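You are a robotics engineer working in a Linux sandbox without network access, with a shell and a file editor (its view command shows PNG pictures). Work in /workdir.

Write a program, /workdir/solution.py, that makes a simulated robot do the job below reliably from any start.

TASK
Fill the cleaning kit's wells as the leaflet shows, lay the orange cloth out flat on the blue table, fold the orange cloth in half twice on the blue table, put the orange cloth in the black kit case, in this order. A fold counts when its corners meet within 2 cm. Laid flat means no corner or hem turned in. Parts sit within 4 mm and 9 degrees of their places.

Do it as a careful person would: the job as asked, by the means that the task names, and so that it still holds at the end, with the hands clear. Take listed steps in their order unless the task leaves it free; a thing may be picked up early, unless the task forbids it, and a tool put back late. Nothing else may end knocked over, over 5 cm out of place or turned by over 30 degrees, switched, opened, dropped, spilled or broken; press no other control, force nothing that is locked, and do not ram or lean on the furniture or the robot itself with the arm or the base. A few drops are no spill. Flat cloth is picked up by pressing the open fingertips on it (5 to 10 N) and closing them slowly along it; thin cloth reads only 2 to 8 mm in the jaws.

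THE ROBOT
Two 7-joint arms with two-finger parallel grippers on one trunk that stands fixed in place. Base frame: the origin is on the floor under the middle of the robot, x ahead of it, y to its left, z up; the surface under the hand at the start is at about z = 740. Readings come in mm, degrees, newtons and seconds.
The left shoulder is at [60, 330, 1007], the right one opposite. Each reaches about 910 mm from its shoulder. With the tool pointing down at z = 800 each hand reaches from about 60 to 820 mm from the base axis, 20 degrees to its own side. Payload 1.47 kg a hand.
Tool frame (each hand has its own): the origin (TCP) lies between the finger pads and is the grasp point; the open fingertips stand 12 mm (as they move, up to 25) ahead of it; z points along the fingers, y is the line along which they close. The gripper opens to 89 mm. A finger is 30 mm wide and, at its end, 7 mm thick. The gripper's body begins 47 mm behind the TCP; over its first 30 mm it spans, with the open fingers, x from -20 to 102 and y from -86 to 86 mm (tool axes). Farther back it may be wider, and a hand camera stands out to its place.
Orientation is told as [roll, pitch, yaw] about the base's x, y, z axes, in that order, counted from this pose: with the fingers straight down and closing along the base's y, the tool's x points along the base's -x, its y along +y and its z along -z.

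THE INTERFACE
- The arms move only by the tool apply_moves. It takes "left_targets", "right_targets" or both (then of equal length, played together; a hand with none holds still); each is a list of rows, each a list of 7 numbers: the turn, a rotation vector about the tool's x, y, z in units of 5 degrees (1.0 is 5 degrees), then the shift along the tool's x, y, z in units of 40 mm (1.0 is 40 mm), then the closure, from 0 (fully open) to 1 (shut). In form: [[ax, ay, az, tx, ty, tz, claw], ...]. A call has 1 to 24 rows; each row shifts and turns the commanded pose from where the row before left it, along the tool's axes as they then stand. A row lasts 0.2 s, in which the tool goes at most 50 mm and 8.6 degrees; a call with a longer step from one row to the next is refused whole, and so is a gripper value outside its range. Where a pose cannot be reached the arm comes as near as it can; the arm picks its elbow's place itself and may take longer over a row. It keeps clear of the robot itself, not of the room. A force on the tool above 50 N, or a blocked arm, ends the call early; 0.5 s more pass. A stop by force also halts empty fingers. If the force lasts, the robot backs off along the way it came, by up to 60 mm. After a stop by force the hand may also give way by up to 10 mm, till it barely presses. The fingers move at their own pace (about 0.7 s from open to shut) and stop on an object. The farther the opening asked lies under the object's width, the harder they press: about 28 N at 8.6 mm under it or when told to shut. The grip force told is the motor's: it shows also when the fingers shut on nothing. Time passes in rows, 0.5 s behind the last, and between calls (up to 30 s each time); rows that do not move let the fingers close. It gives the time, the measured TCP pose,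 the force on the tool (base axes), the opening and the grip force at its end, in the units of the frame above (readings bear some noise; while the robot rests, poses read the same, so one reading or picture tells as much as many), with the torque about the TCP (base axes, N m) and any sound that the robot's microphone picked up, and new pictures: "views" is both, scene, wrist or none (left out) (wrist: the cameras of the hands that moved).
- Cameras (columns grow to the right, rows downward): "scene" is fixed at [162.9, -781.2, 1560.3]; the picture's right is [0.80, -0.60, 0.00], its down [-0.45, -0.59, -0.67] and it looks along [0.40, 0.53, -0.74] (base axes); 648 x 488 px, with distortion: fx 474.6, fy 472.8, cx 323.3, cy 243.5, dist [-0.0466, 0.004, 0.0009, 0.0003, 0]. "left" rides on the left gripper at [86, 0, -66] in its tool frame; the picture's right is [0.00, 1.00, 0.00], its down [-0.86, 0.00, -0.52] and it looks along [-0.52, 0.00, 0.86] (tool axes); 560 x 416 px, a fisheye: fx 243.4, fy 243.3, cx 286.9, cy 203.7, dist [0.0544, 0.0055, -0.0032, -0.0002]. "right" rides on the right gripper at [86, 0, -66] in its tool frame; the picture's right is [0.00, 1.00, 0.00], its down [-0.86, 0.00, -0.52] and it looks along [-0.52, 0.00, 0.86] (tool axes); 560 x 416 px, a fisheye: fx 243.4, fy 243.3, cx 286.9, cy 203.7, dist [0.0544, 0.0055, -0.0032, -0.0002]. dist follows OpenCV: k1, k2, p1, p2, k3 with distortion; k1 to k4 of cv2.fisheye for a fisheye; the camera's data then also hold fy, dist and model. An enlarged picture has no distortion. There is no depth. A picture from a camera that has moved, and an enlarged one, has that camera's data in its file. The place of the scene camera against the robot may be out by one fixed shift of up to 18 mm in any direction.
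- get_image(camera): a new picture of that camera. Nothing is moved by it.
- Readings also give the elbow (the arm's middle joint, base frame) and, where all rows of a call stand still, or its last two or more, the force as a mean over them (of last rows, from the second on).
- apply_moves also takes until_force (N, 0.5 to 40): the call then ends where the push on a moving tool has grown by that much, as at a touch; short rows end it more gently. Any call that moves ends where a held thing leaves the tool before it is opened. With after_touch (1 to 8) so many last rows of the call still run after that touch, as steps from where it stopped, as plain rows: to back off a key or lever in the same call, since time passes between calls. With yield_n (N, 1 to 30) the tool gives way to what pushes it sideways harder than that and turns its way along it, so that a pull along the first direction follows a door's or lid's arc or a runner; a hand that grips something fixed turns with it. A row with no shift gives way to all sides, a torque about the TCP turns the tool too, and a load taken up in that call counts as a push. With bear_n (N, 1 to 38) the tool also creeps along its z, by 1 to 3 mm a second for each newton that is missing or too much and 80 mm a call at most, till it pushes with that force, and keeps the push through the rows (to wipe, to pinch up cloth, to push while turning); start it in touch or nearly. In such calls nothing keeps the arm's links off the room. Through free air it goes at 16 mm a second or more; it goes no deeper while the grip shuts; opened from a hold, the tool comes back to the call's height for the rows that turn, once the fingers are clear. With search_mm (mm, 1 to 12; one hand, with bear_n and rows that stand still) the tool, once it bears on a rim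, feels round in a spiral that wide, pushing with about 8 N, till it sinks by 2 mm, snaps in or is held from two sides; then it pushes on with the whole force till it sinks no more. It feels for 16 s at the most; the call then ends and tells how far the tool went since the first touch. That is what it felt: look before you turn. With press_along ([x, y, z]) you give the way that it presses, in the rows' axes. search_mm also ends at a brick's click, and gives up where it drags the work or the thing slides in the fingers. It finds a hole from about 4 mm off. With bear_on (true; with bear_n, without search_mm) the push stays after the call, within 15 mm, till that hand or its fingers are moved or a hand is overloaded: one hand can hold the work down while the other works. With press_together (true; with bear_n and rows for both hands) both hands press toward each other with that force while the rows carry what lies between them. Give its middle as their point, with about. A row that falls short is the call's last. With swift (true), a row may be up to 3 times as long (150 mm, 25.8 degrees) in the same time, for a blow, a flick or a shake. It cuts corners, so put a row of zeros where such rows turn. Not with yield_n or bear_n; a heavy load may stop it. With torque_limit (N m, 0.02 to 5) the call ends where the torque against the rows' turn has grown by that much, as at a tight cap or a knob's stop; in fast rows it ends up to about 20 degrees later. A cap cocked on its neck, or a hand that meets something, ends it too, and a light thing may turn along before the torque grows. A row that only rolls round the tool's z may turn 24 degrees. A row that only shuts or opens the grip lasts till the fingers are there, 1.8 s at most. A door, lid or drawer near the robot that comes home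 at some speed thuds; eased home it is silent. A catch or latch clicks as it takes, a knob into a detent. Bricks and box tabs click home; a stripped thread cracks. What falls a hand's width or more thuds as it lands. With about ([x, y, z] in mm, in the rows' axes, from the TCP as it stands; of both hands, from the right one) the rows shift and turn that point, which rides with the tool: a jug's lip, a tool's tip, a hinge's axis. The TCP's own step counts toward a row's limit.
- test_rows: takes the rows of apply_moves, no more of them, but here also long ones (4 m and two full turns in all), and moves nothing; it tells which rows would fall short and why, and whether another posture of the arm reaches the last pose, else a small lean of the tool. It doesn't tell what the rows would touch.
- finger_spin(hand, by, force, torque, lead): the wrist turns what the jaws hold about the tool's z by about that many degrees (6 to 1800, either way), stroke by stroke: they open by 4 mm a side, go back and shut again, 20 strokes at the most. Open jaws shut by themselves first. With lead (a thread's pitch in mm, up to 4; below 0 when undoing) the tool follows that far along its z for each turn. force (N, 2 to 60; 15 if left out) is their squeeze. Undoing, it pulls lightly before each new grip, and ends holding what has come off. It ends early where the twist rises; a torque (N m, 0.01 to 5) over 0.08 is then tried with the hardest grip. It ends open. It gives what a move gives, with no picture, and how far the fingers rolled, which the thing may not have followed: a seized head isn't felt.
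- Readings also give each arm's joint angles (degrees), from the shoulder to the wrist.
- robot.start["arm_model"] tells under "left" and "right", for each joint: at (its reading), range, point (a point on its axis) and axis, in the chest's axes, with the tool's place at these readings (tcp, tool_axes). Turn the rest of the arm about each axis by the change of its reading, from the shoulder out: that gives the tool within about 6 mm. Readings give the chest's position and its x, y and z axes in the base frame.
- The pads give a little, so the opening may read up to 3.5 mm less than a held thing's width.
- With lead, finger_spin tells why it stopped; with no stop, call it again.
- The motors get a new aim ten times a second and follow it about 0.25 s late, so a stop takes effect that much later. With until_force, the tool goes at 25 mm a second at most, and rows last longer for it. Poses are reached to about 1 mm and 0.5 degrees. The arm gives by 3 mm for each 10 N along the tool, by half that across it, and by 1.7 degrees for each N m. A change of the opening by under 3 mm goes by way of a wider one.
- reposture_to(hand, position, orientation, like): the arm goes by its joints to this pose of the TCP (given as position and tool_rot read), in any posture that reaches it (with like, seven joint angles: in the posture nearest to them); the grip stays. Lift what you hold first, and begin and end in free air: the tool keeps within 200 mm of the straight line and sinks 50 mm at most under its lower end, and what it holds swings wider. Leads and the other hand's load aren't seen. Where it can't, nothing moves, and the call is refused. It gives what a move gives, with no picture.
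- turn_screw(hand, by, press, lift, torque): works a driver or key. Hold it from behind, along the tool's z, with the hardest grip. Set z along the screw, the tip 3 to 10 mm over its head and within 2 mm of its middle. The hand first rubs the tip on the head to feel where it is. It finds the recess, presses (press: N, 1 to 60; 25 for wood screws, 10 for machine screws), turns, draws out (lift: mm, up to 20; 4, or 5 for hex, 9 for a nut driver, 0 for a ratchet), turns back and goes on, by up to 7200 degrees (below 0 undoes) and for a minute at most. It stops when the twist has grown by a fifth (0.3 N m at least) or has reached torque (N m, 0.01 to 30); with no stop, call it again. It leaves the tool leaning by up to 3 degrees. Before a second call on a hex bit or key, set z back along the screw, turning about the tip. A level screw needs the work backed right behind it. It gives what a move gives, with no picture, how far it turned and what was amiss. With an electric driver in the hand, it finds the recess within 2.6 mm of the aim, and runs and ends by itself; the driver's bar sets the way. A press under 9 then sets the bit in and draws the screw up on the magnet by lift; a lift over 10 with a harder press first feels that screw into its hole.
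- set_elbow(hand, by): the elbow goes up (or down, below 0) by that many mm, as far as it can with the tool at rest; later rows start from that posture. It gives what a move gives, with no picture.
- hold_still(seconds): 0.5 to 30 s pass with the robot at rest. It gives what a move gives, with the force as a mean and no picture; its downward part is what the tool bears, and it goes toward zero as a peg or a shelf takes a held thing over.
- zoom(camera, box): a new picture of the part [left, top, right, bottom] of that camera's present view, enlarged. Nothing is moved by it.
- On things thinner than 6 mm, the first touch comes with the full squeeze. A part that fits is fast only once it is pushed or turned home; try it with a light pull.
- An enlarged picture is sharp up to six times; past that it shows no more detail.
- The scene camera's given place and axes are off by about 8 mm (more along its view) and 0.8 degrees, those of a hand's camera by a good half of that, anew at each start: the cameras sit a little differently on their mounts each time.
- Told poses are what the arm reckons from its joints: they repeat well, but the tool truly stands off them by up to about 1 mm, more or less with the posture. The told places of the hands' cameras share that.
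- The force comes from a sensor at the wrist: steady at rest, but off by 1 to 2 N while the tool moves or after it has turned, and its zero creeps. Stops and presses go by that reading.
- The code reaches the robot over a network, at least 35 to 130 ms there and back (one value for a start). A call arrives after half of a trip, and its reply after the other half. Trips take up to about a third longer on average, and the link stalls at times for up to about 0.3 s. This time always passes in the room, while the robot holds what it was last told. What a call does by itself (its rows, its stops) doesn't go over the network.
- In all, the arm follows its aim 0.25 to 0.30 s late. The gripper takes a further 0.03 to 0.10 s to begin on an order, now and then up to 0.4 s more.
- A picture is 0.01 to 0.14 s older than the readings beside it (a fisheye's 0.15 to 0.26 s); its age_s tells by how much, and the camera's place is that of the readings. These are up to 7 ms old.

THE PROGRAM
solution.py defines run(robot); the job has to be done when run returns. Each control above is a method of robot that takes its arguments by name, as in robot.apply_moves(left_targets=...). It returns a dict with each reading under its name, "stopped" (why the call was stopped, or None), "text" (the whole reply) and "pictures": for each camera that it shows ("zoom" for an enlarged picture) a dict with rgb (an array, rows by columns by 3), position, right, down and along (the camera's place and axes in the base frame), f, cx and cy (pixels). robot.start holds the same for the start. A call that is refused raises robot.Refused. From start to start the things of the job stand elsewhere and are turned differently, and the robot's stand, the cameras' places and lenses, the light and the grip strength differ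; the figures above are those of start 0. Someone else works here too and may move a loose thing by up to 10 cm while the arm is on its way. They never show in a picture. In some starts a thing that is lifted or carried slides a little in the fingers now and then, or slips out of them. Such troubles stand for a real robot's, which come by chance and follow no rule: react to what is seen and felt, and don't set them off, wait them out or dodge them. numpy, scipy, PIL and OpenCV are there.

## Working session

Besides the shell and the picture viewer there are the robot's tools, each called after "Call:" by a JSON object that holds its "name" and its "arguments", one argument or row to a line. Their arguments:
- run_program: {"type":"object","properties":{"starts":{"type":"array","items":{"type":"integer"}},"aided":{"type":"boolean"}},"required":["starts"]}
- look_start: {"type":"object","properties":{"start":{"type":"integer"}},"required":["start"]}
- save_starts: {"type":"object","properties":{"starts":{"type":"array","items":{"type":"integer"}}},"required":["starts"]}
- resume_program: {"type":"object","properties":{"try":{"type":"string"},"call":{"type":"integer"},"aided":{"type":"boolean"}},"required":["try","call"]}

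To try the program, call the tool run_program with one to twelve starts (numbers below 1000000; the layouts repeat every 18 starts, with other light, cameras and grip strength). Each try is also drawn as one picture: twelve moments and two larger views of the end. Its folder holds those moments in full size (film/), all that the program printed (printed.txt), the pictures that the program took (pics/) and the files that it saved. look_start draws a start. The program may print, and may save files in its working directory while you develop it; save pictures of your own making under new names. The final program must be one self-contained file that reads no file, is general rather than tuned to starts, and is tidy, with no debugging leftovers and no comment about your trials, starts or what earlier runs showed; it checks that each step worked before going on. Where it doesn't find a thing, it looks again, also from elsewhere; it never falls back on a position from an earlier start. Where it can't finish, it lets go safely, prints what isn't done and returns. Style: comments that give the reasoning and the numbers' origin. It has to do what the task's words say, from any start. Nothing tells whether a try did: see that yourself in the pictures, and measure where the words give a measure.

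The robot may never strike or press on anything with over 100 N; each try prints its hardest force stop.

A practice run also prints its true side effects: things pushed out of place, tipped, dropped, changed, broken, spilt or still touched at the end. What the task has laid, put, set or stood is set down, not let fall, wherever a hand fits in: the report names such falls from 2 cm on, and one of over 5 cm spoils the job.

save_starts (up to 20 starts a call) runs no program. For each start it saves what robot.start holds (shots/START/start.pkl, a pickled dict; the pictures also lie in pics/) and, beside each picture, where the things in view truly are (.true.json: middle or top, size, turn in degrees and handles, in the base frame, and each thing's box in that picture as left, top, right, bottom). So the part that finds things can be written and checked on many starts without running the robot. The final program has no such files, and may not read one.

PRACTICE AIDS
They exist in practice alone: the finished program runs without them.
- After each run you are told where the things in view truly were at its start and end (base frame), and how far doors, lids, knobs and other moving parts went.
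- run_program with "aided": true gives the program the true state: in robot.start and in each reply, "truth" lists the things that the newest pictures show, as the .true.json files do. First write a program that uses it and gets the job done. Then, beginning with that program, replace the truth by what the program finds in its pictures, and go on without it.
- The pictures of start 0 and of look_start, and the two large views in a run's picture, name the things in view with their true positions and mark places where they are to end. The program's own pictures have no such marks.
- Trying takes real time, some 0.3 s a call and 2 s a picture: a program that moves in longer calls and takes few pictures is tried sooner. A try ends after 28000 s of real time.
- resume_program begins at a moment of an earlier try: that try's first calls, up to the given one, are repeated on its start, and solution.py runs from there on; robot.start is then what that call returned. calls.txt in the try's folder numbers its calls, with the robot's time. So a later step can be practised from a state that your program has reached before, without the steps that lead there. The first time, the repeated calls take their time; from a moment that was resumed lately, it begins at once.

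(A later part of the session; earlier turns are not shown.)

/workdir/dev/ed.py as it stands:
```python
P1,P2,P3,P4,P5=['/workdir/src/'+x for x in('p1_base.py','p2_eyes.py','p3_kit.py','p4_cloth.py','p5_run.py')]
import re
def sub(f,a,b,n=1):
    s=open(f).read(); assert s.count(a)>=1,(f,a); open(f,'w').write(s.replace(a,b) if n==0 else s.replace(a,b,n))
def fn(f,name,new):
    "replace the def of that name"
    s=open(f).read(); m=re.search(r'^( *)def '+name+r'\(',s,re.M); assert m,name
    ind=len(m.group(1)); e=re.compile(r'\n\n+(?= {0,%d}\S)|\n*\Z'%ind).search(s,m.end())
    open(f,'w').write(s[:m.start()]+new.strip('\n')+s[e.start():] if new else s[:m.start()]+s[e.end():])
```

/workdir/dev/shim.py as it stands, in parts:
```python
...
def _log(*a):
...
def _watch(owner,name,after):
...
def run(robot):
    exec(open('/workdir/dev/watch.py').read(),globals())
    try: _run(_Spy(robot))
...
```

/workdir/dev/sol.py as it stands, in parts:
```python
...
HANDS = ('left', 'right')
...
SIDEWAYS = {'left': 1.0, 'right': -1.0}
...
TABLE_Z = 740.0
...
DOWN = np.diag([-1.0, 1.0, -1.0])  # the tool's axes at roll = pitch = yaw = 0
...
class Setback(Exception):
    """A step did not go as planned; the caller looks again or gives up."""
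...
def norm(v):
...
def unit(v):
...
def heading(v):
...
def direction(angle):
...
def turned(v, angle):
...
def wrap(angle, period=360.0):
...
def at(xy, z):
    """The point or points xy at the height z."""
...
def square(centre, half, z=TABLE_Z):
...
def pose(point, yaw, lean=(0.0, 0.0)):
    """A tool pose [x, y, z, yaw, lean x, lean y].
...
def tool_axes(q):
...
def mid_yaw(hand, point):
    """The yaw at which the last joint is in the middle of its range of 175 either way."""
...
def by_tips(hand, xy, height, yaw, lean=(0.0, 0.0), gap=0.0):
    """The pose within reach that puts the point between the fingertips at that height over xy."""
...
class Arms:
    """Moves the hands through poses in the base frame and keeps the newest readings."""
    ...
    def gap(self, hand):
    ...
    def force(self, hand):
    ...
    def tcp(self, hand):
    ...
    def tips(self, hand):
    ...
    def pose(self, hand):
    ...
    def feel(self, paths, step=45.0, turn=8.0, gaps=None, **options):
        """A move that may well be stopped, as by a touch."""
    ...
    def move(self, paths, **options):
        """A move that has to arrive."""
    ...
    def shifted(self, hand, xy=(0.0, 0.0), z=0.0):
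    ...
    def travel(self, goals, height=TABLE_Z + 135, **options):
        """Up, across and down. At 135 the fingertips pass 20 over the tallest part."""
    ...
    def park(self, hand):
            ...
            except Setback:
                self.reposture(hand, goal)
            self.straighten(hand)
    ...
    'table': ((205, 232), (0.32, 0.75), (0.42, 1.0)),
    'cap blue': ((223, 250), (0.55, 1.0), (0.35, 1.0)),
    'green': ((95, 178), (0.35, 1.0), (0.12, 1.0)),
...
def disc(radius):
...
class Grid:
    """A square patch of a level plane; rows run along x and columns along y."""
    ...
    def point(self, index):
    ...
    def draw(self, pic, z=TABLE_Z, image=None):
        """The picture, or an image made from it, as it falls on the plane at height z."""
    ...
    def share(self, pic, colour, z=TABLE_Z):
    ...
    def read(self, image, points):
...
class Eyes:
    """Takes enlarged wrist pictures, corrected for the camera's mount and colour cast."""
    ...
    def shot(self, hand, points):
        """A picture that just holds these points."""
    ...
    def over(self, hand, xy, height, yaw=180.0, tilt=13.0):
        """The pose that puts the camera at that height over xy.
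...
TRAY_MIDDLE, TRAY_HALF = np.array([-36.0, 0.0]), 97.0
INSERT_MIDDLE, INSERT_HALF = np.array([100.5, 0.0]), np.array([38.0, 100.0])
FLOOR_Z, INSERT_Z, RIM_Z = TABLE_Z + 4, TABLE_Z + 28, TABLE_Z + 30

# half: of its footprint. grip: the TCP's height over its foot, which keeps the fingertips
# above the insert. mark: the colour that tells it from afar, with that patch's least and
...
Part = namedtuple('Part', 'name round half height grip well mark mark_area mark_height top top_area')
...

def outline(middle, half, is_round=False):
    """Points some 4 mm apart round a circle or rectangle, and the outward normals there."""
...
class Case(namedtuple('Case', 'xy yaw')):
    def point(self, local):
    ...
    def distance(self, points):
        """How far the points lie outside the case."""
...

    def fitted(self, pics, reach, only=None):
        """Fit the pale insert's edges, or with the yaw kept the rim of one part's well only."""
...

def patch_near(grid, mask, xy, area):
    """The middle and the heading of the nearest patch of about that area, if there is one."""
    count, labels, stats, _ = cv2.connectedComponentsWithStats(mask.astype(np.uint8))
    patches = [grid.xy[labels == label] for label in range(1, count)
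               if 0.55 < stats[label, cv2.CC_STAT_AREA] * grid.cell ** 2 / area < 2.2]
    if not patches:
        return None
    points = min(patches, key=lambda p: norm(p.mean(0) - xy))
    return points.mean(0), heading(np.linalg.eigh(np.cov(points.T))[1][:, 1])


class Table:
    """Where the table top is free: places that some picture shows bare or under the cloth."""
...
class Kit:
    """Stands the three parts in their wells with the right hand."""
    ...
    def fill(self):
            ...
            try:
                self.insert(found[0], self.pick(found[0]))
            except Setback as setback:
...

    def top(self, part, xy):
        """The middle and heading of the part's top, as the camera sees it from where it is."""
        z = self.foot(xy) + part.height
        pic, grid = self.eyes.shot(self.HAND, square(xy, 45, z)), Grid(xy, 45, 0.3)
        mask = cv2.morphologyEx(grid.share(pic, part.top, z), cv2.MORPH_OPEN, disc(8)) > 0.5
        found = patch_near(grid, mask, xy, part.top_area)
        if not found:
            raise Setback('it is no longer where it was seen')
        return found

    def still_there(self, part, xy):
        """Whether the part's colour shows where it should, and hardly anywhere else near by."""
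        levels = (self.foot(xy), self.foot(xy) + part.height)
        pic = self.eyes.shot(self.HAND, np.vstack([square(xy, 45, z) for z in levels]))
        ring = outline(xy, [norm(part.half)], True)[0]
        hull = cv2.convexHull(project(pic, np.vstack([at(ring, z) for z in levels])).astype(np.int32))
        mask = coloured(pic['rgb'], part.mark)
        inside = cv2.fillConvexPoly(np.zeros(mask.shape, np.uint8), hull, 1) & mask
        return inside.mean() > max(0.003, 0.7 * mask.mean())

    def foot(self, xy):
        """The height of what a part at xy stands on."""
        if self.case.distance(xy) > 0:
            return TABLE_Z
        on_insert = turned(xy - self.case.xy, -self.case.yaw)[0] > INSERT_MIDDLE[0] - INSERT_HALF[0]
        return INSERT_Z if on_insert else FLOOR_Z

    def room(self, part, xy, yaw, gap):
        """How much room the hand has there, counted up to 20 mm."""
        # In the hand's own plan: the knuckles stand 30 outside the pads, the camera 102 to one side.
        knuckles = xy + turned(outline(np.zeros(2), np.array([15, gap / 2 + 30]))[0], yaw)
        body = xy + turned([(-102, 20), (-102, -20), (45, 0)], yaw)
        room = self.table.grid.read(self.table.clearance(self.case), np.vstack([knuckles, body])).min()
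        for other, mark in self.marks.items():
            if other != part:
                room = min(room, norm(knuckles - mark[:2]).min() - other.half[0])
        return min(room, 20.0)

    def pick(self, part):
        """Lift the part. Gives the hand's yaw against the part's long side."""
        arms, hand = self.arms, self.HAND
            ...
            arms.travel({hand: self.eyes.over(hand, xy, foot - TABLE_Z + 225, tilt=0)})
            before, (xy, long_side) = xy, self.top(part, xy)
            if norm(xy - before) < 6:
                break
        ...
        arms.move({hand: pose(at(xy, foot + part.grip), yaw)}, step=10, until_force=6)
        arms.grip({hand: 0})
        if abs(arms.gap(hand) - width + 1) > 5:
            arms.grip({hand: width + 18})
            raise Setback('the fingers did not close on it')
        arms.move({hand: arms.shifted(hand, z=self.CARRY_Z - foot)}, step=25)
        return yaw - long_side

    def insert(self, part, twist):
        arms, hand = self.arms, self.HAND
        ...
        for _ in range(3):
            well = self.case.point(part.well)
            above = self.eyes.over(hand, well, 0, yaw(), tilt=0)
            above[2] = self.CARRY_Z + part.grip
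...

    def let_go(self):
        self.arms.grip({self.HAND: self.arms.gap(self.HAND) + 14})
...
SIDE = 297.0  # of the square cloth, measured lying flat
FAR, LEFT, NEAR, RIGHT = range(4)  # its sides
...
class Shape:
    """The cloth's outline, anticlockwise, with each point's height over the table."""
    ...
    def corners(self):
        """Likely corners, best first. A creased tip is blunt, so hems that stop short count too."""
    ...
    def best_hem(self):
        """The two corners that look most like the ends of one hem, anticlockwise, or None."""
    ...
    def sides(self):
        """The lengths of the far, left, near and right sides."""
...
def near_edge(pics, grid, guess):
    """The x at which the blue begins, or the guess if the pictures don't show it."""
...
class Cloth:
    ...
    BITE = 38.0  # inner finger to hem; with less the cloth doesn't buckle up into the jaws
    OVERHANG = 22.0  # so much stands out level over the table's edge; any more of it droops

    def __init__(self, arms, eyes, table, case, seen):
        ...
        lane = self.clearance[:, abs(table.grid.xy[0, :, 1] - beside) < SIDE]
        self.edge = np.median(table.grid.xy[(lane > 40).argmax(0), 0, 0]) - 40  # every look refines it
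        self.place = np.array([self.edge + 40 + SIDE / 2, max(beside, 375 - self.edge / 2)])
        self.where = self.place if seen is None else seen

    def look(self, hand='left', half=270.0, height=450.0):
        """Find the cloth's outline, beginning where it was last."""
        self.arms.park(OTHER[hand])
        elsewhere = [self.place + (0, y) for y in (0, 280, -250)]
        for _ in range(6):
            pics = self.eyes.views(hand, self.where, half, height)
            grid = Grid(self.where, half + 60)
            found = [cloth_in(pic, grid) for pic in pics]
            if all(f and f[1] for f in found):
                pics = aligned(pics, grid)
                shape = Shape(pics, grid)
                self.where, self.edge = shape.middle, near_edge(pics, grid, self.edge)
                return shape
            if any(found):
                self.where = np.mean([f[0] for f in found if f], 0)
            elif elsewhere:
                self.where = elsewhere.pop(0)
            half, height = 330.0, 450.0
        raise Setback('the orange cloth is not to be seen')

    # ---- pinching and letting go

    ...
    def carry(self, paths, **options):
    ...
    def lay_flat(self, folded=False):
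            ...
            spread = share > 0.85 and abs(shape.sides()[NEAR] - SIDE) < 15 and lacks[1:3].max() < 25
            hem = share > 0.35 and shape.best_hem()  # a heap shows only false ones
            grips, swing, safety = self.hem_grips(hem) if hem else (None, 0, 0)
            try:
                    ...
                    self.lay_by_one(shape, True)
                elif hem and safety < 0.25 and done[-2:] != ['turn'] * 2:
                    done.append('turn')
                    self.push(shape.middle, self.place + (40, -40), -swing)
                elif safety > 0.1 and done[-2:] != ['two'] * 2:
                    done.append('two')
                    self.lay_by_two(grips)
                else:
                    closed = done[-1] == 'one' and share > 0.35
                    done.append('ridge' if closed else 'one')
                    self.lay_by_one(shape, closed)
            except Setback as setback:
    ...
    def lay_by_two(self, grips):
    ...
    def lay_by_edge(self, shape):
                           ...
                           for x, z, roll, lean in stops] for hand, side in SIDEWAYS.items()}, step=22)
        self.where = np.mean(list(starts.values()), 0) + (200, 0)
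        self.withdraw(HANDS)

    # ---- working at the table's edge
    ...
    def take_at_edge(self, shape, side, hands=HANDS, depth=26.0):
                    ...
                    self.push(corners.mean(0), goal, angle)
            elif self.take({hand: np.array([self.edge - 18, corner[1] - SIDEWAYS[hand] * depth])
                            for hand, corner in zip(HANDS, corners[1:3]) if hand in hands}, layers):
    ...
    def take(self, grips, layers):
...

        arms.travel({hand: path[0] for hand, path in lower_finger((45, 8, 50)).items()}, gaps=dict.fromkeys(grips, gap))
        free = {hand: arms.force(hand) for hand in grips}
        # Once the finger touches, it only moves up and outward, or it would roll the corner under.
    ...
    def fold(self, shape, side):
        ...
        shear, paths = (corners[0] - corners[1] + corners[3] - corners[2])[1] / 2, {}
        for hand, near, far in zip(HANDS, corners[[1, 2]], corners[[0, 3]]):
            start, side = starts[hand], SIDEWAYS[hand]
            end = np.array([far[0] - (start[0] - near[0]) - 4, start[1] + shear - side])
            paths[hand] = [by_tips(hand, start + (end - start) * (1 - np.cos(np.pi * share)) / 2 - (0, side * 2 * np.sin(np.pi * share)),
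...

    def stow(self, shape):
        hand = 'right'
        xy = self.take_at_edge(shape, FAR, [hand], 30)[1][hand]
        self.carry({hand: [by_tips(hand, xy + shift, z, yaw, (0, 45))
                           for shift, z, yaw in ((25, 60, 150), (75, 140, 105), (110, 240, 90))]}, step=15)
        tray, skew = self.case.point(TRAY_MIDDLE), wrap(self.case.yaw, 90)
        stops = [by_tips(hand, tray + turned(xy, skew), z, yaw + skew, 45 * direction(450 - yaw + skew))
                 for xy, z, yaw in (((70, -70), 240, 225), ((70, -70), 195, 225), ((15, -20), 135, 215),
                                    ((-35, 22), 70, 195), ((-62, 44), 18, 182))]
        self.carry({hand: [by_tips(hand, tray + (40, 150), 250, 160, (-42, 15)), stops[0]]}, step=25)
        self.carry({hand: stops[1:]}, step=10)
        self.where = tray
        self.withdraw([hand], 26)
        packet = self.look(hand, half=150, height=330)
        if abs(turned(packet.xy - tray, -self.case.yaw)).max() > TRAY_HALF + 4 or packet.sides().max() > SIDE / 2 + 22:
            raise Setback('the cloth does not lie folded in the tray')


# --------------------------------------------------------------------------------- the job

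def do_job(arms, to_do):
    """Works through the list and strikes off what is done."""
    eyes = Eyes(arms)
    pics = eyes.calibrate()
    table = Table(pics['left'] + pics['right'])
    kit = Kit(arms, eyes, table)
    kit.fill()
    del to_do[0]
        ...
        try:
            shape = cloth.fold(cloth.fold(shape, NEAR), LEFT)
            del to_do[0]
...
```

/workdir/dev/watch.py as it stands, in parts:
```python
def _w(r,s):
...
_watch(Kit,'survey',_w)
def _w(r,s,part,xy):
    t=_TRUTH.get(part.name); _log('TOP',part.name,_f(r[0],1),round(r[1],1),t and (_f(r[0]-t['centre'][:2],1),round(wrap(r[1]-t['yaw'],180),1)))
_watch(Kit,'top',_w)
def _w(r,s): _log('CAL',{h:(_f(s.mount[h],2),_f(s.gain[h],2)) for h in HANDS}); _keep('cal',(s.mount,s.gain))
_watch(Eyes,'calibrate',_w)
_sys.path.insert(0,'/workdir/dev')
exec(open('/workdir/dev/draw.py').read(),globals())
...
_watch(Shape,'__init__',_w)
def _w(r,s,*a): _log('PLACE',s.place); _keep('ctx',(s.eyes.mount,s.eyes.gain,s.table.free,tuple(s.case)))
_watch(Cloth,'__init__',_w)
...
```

View /workdir/pics/a.png

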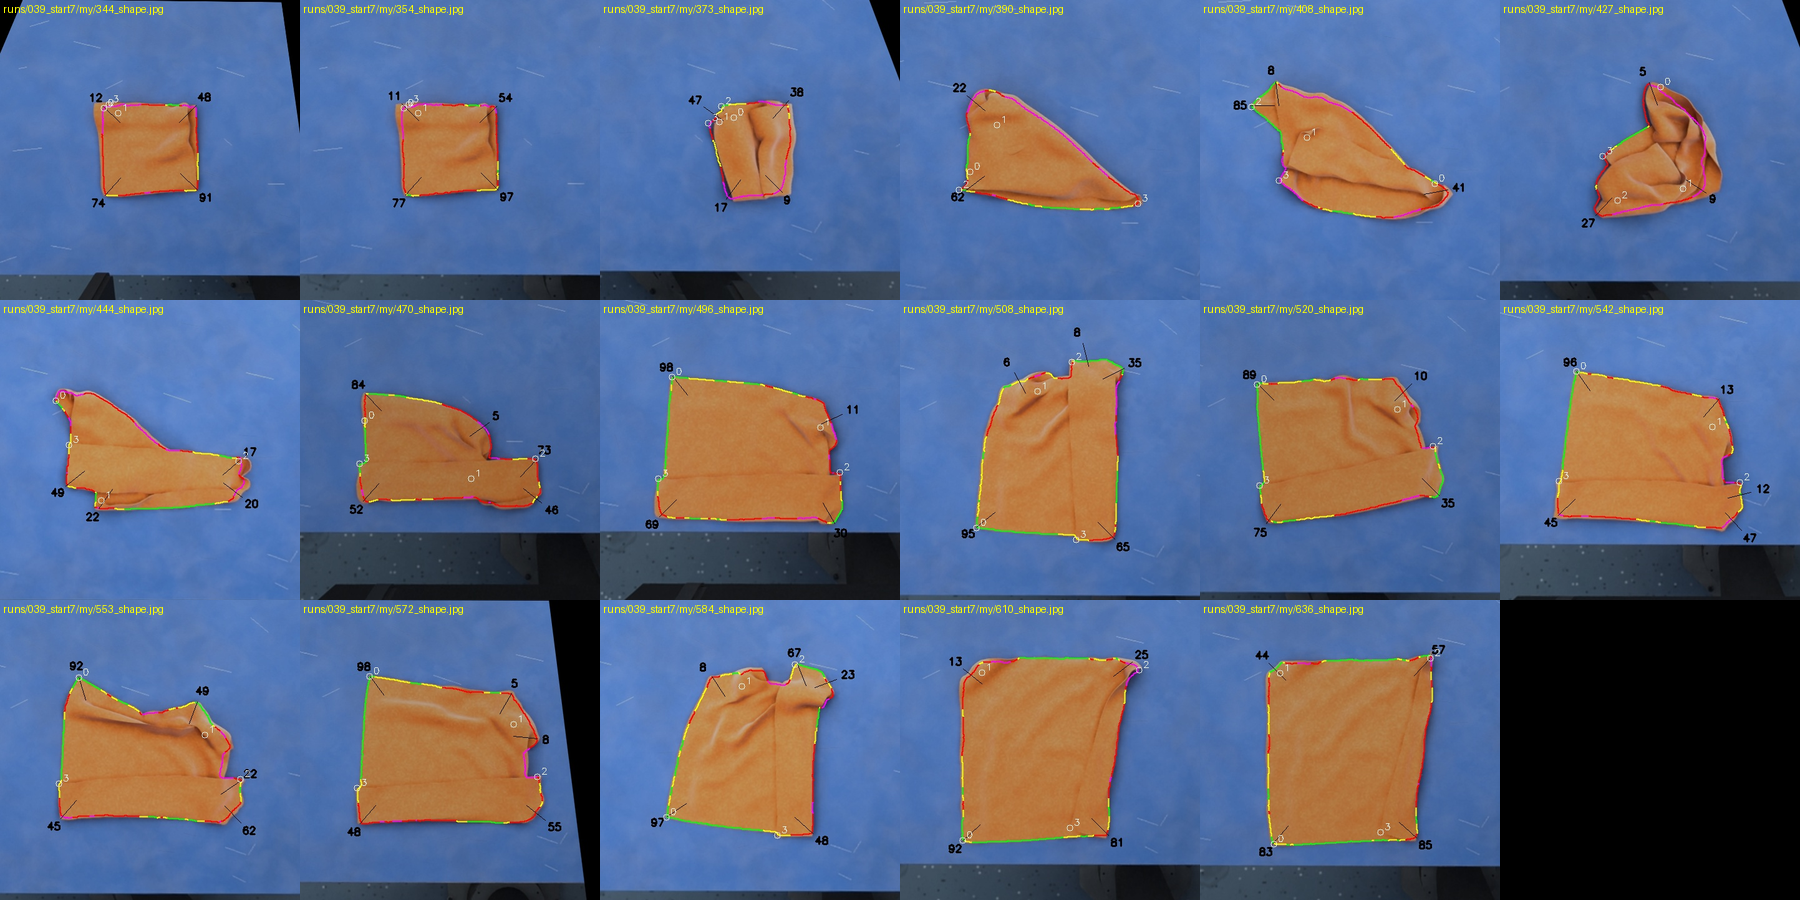

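```bash
cd /workdir && cat > /tmp/e.py <<'EOF'
import sys; sys.path.insert(0,'/workdir/dev')
from ed import *
# ---------------- kit
sub(P2,"    'cap blue':","    'blue': ((205, 250), (0.32, 1.0), (0.35, 1.0)),\n    'cap blue':")
s=open(P3).read()
a=s.index("# half: of its footprint."); b=s.index("def outline(")
s=s[:a]+'''Part = namedtuple('Part', [
    'name', 'round', 'half', 'height',  # half is that of its footprint
    'grip',  # the TCP's height over its foot, which keeps the fingertips above the insert
    'well',  # in the case's frame
    'mark', 'mark_area',  # the colour that tells it from afar, and that patch's least and greatest area
    'mark_height',  # which the mark stays under in the well, but not when standing on the insert
    'body', 'top', 'top_area', 'top_rgb'])  # the colours of its body and of the patch on its top
PARTS = (  # in the leaflet's order
    Part('solvent bottle', True, (17, 17), 87, 61, (102, 62), 'cap blue', (140, 600), 100,
         'white', 'blue', 250, (30, 60, 180)),
    Part('swab tube', True, (11.5, 11.5), 82, 63, (102, 2), 'amber', (110, 1900), 70,
         'amber', 'dark', 410, (25, 25, 30)),
    Part('reel cleaner', False, (28, 14), 72, 62, (102, -60), 'green', (800, 6000), 70,
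         'green', 'white', 270, (160, 160, 160)),
)


'''+s[b:]
open(P3,'w').write(s)
sub(P3,'''    def fitted(self, pics''','''    def on_insert(self, points, margin=0.0):
        return np.all(abs(turned(points - self.xy, -self.yaw) - INSERT_MIDDLE) < INSERT_HALF + margin, -1)

    def fitted(self, pics''')
fn(P3,'foot','''
    def foot(self, xy):
        """The height of what a part at xy stands on."""
        if self.case.distance(xy) > 0:
            return TABLE_Z
        return INSERT_Z if self.case.on_insert(xy) else FLOOR_Z
''')
fn(P3,'patch_near','''
def patch_near(grid, mask, xy, area):
    """The middle, heading and width of the nearest patch of about that area, if there is one."""
    count, labels, stats, _ = cv2.connectedComponentsWithStats(mask.astype(np.uint8))
    patches = [grid.xy[labels == label] for label in range(1, count)
               if 0.55 < stats[label, cv2.CC_STAT_AREA] * grid.cell ** 2 / area < 2.2]
    if not patches:
        return None
    points = min(patches, key=lambda p: norm(p.mean(0) - xy))
    spreads, ways = np.linalg.eigh(np.cov(points.T))
    return points.mean(0), heading(ways[:, 1]), np.sqrt(12 * spreads[0])
''')
fn(P3,'top','''
    def top(self, part, xy):
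        """The patch on top of the standing part, as the camera sees it from where it is."""
        z = self.foot(xy) + part.height
        pic, grid = self.eyes.shot(self.HAND, square(xy, 45, z)), Grid(xy, 45, 0.3)
        mask = cv2.morphologyEx(grid.share(pic, part.top, z), cv2.MORPH_OPEN, disc(8)) > 0.5
        return patch_near(grid, mask, xy, part.top_area)

    def flank(self, part, xy):
        """The body of a part that has fallen over; the closing bridges its label."""
        z = self.foot(xy) + part.half[1]
        pic, grid = self.eyes.shot(self.HAND, square(xy, 95, z)), Grid(xy, 95)
        mask = grid.share(pic, part.body, z) * ~self.case.on_insert(grid.xy, 8)
        mask = cv2.morphologyEx(cv2.morphologyEx(mask, cv2.MORPH_OPEN, disc(2)), cv2.MORPH_CLOSE, disc(14))
        return patch_near(grid, mask > 0.5, xy, 65 * sum(part.half))

    def stand_up(self, part, xy):
        """Take a part that has fallen over across its body and stand it in the empty tray."""
        arms, hand = self.arms, self.HAND
        found = self.flank(part, xy)
        if not found:
            raise Setback('it is no longer where it was seen')
        xy, axis, seen_width = found
        width = min(2 * np.array(part.half), key=lambda w: abs(w - seen_width))
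        floor = self.foot(xy) - TABLE_Z

        def facing(way):
            middle = mid_yaw(hand, xy)
            return middle + np.clip(wrap(heading(way) - middle), -165, 165)

        def unlike_top(way):
            with suppress(Setback):
                arms.travel({hand: self.eyes.over(hand, xy + 150 * way, 225, facing(-way), tilt=0)})
            z = TABLE_Z + floor + sum(part.half) - width / 2
            rgb = Grid(xy + 40 * way, 10).draw(self.eyes.shot(hand, square(xy, 60, z)), z)
            return np.percentile(norm(rgb - np.array(part.top_rgb)), 10)

        footward = -min((direction(axis), -direction(axis)), key=unlike_top)
        # The camera lets the hand lean 15 toward the top here, which leaves 75 for setting down.
        # The body's middle is 35 from the foot, so the fingers hold it at a height of 47.
        grip = by_tips(hand, xy - 12 * footward, floor + 7, facing(footward), 15 * footward, width)
        arms.travel({hand: grip + [0, 0, 60, 0, 0, 0]}, gaps={hand: width + 16})
        arms.move({hand: grip}, step=10, until_force=6)
        self.close_on(width)
        pitch = min(90 - grip[4:] @ footward, 80)
        tray = self.case.point(TRAY_MIDDLE)
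        upright = [by_tips(hand, tray, height, 120, -pitch * direction(120), width) for height in (170, 68, 40)]
        arms.move({hand: [arms.shifted(hand, z=130), by_tips(hand, tray, 170, 120), *upright[:2]]}, step=25)
        arms.feel({hand: upright[2]}, step=3, until_force=3)
        arms.grip({hand: width + 22}, rows=4)
        arms.move({hand: arms.shifted(hand, z=120)}, step=20)
        arms.move({hand: by_tips(hand, tray, 200, 120)})

    def close_on(self, width):
        self.arms.grip({self.HAND: 0})
        if abs(self.arms.gap(self.HAND) - width + 1) > 5:
            self.arms.grip({self.HAND: width + 18})
            raise Setback('the fingers did not close on it')
''')
sub(P3,'''            before, (xy, long_side) = xy, self.top(part, xy)
''','''            found = self.top(part, xy)
            if not found:
                self.stand_up(part, xy)
                raise Setback('it had fallen over')
            before, (xy, long_side, _) = xy, found
''')
sub(P3,'''        arms.grip({hand: 0})
        if abs(arms.gap(hand) - width + 1) > 5:
            arms.grip({hand: width + 18})
            raise Setback('the fingers did not close on it')
        arms.move({hand: arms.shifted(hand, z=self.CARRY_Z - foot)}, step=25)
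        return yaw - long_side
''','''        self.close_on(width)
        pitch = arms.pose(hand)[4:] @ direction(yaw)  # far out the hand leans; the pads undo only the sideways part
        arms.move({hand: arms.shifted(hand, z=self.CARRY_Z - foot)}, step=25)
        return yaw - long_side, pitch
''')
sub(P3,"Gives the hand's yaw against the part's long side.","Gives the hand's yaw against the part's long side, and its pitch.")
sub(P3,"self.insert(found[0], self.pick(found[0]))","self.insert(found[0], *self.pick(found[0]))")
sub(P3,"def insert(self, part, twist):","def insert(self, part, twist, pitch):")
s=open(P3).read()
a=s.index("        well = self.case.point(part.well)\n        arms.move({hand: [pose(at(well, above[2])"); b=s.index("    def let_go(self):")
s=s[:a]+'''        high, low, home = (pose(at(self.case.point(part.well), z + part.grip), yaw(), pitch * direction(yaw()))
                           for z in (self.CARRY_Z, INSERT_Z + 30, FLOOR_Z - 12))
        arms.move({hand: [high, low]}, step=25)
        creep = np.clip(arms.force(hand)[2], -3, 3)
        arms.feel({hand: home}, step=3, until_force=4)
        inside = max(INSERT_Z + part.grip - 5, arms.tcp(hand)[2] - 10)  # it may have slid down in the fingers
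        arms.grip({hand: 0}, rows=12, bear_n=7 + creep)
        if arms.tcp(hand)[2] > inside:
            felt = arms.grip({hand: 0}, rows=4, bear_n=8, search_mm=5)
            if arms.tcp(hand)[2] > inside and 'held from two sides' not in (felt or ''):
                raise Setback('it did not go into its well')
        self.let_go()

'''+s[b:]
open(P3,'w').write(s)
# ---------------- cloth
sub(P4,"- 40  # every look refines it\n","- 40\n")
sub(P4,'''        self.where = self.place if seen is None else seen

''','''        self.where = self.place if seen is None else seen
        self.edge = self.feel_edge(beside - SIDE / 2 + 20)
        self.curled = RIGHT  # the side whose tips the pinches have bent upward

    def feel_edge(self, y):
        """Touch the table's edge with the side of a finger, which is 30 wide."""
        arms, hand = self.arms, 'right'
        start = by_tips(hand, (self.edge - 30, y), -18, 180, (0, 45))
        self.lean_right(start)
        arms.travel({hand: start + [0, 0, 45, 0, 0, 0]}, gaps={hand: 6})
        arms.move({hand: start}, step=10, until_force=6)
        if not arms.feel({hand: start + [30, 0, 0, 0, 0, 0]}, step=1.25, until_force=3):
            raise Setback("the table's edge is not where it was seen")
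        edge = arms.tips(hand)[0] + 15
        arms.move({hand: [start, start + [0, 0, 80, 0, 0, 0]]}, step=15)
        return edge

    def lean_right(self, q):
        """Bring the right hand near a pose at the edge. Rows alone may flip its wrist and drop the elbow."""
        with suppress(self.arms.robot.Refused):
            self.arms.reposture('right', q + [40, -130, TABLE_Z + 210 - q[2], 0, 0, 0], [45, -15, 5, 150, 90, 25, -35])

''')
fn(P1,'reposture','''
    def reposture(self, hand, q, like=None):
        """Go to a pose by the joints; by default in the plain elbow-up posture, which reaches the whole table."""
        sign, middle = -SIDEWAYS[hand], mid_yaw(hand, q)
        like = like or [sign * (middle - 180), -10, 0, 120, 0, 70, sign * float(middle - q[3])]
        angles = Rot.from_matrix(tool_axes(q) @ DOWN).as_euler('xyz', degrees=True)
        self.state.update(self.robot.reposture_to(
            hand=hand, position=q[:3].tolist(), orientation=angles.tolist(), like=like))
''')
sub(P4,'''                shape = Shape(pics, grid)
                self.where, self.edge = shape.middle, near_edge(pics, grid, self.edge)
''','''                error = near_edge(pics, grid, self.edge) - self.edge  # up to 6, and a fold would double it
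                shape = Shape([dict(pic, position=pic['position'] - (error, 0, 0)) for pic in pics], grid)
                self.where = shape.middle
''')
sub(P4,'''        arms.travel({hand: path[0] for hand, path in lower_finger((45, 8, 50)).items()}, gaps=dict.fromkeys(grips, gap))
''','''        ready = {hand: path[0] for hand, path in lower_finger((45, 8, 50)).items()}
        self.lean_right(ready['right'])
        arms.travel(ready, gaps=dict.fromkeys(grips, gap))
''')
sub(P4,"OVERHANG = 22.0","OVERHANG = 20.0")
sub(P4,"np.array([self.edge - 18, corner[1]","np.array([self.edge - 17, corner[1]")
sub(P4,'''        for hand, near, far in zip(HANDS, corners[[1, 2]], corners[[0, 3]]):''','''        for hand, far in zip(HANDS, corners[[0, 3]]):''')
sub(P4,"far[0] - (start[0] - near[0]) - 4,","2 * far[0] - SIDE - start[0] - 8,")
sub(P4,'''                elif hem and safety < 0.25 and done[-2:] != ['turn'] * 2:''','''                elif hem and safety < 0.25 and done.count('turn') < 2:''')
sub(P4,'''                elif safety > 0.1 and done[-2:] != ['two'] * 2:''','''                elif safety > 0.1:''')
sub(P4,"            hem = share > 0.35 and shape.best_hem()  # a heap shows only false ones\n",
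"            # A heap shows only false hems, and so does a cloth that two hands have twice failed to open.\n            hem = share > 0.35 and done.count('two') < 2 and shape.best_hem()\n")
sub(P4,'''                    done.append('two')
                    self.lay_by_two(grips)
''','''                    done.append('pinch')
                    self.lay_by_two(grips)
                    done.append('two')
''')
sub(P4,"done.count('two') < 2 and shape","done.count('two') < 2 and done.count('pinch') < 4 and shape")
sub(P4,'''                    closed = done[-1] == 'one' and share > 0.35
                    done.append('ridge' if closed else 'one')
''','''                    closed = done[-1] == 'one' and share > 0.35
                    done = ['ridge' if closed else 'one']
''')
sub(P4,'''        self.where = self.place
        self.release({hand: unit([-1, side])''','''        self.where, self.curled = self.place, RIGHT
        self.release({hand: unit([-1, side])''')
sub(P4,'''+ (200, 0)
        self.withdraw(HANDS)''','''+ (200, 0)
        self.curled = LEFT if self.curled == RIGHT else RIGHT
        self.withdraw(HANDS)''')
sub(P5,"cloth.fold(cloth.fold(shape, NEAR), LEFT)","cloth.fold(cloth.fold(shape, NEAR), cloth.curled)")
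fn(P4,'stow','''
    def stow(self, shape):
        """Hang the packet from its four open corners, which keeps them together, and trail it into the tray.

        It is turned round on the way, so that the hand leans away from the wells.
        """
        hand = 'right'
        xy = self.take_at_edge(shape, FAR if self.curled == LEFT else RIGHT, [hand], 30)[1][hand]
        self.carry({hand: [by_tips(hand, xy + shift, z, yaw, (0, 45))
                           for shift, z, yaw in ((25, 60, 150), (75, 140, 105), (110, 240, 90))]}, step=15)
        tray, skew = self.case.point(TRAY_MIDDLE), wrap(self.case.yaw, 90)

        def over_tray(*stops):
            """Each stop: the fingertips' place from the tray's middle, their height, the yaw and the lean's heading."""
            return {hand: [by_tips(hand, tray + turned((x, y), skew), z, yaw + skew, 45 * direction(lean + skew))
                           for x, y, z, yaw, lean in stops]}

        # It hangs 200 long, so its closed corner touches down in the tray's near right corner at 195.
        self.carry(over_tray((40, 150, 250, 160, 160), (0, 20, 250, 240, 240), (-70, -70, 240, 315, 315)), step=25)
        self.carry(over_tray((-70, -70, 195, 315, 315), (-15, -20, 135, 325, 305), (35, 22, 70, 345, 285),
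                             (62, 44, 18, 358, 272)), step=10)
        self.where = tray
        self.withdraw([hand], 26)
        packet = self.look(hand, half=150, height=330)
        if abs(turned(packet.xy - tray, -self.case.yaw)).max() > TRAY_HALF + 4 or packet.sides().max() > SIDE / 2 + 22:
            raise Setback('the cloth does not lie folded in the tray')
''')
EOF
python3 /tmp/e.py; python3 - <<'EOF'
import re
p='/workdir/dev/watch.py'; s=open(p).read()
s=s.replace("def _w(r,s,part,xy):\n    t=","def _w(r,s,part,xy):\n    if not r: return\n    t=").replace("_watch(Kit,'top',_w)","_watch(Kit,'top',_w); _watch(Kit,'flank',_w)").replace("_log('PLACE',s.place)","_log('PLACE',s.place,s.edge)")
open(p,'w').write(s)
EOF
cat > dev/e6.py <<'EOF'

def run(robot):
    import glob
    arms=Arms(robot); eyes=Eyes(arms)
    name=open('/workdir/dev/queue').read().split()[0]
    eyes.mount,eyes.gain=_pickle.load(open(glob.glob(f'/workdir/runs/{name}/my/*cal.pkl')[0],'rb'))
    kit=Kit(arms,eyes,Table([])); kit.fill()
EOF
echo 039_start2 > dev/queue; dev/B dev/e6.py; grep -n "left the tool" runs/039_start{2,10}/calls.txt | cut -c1-200; grep -n "left the tool" runs/039_start{2,10}/log.txt | cut -c1-100
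```

```text
1537 dev/sol.py
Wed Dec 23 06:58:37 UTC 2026
runs/039_start2/log.txt:21:33 47.5 do_job>fill>insert  r[462, -294, 918][0, 0, -180] g0.0 F[0, 0, 0]
runs/039_start2/log.txt:22:PRINT solvent bottle: stopped in row 16 (right hand): the held thing left
runs/039_start10/log.txt:21:33 49.6 do_job>fill>insert  r[452, -241, 919][0, 1, 165] g0.0 F[-1, 0, 0
runs/039_start10/log.txt:22:PRINT solvent bottle: stopped in row 10 (right hand): the held thing lef
runs/039_start10/log.txt:64:86 133.0 do_job>fill>pick  r[547, -148, 920][0, 0, -161] g0.0 F[0, 0, 0]
runs/039_start10/log.txt:65:PRINT reel cleaner: stopped in row 5 (right hand): the held thing left t
```

```bash
cd /workdir && ls dev runs | head -100
```

```text
dev:
B
C
F
G
L
O
S
T
W
__pycache__
_e.py
base.py
calib.py
cam.py
counter
dbg.py
draw.py
e1.py
e2.py
e3.py
e4.py
e5.py
e6.py
ed.py
exp.py
ik.py
mont.py
mounts022.pkl
queue
shim.py
sol.py
t1.py
t2.py
t3.py
t4.py
t5.py
t6.py
t7.py
tip.py
watch.py
x.py

runs:
002_start1
003_start1
004_start1
005_start1
005_start3
005_start6
006_start0
006_start13
006_start3
006_start7
007_start13
008_start13
009_start13
010_start13
011_start13
012_start13
013_start13
014_start13
015_start13
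016_start13
017_start13
018_start13
019_start13
020_start13
021_start13
022_start0
022_start1
022_start10
022_start11
022_start2
022_start3
022_start4
022_start5
022_start6
022_start7
022_start8
022_start9
023_start1
024_start108
024_start111
024_start114
025_start109
025_start110
025_start114
025_start119
026_start13
027_start0
027_start11
027_start12
027_start17
027_start3
027_start5
027_start7
027_start9
028_start17
029_start17
```

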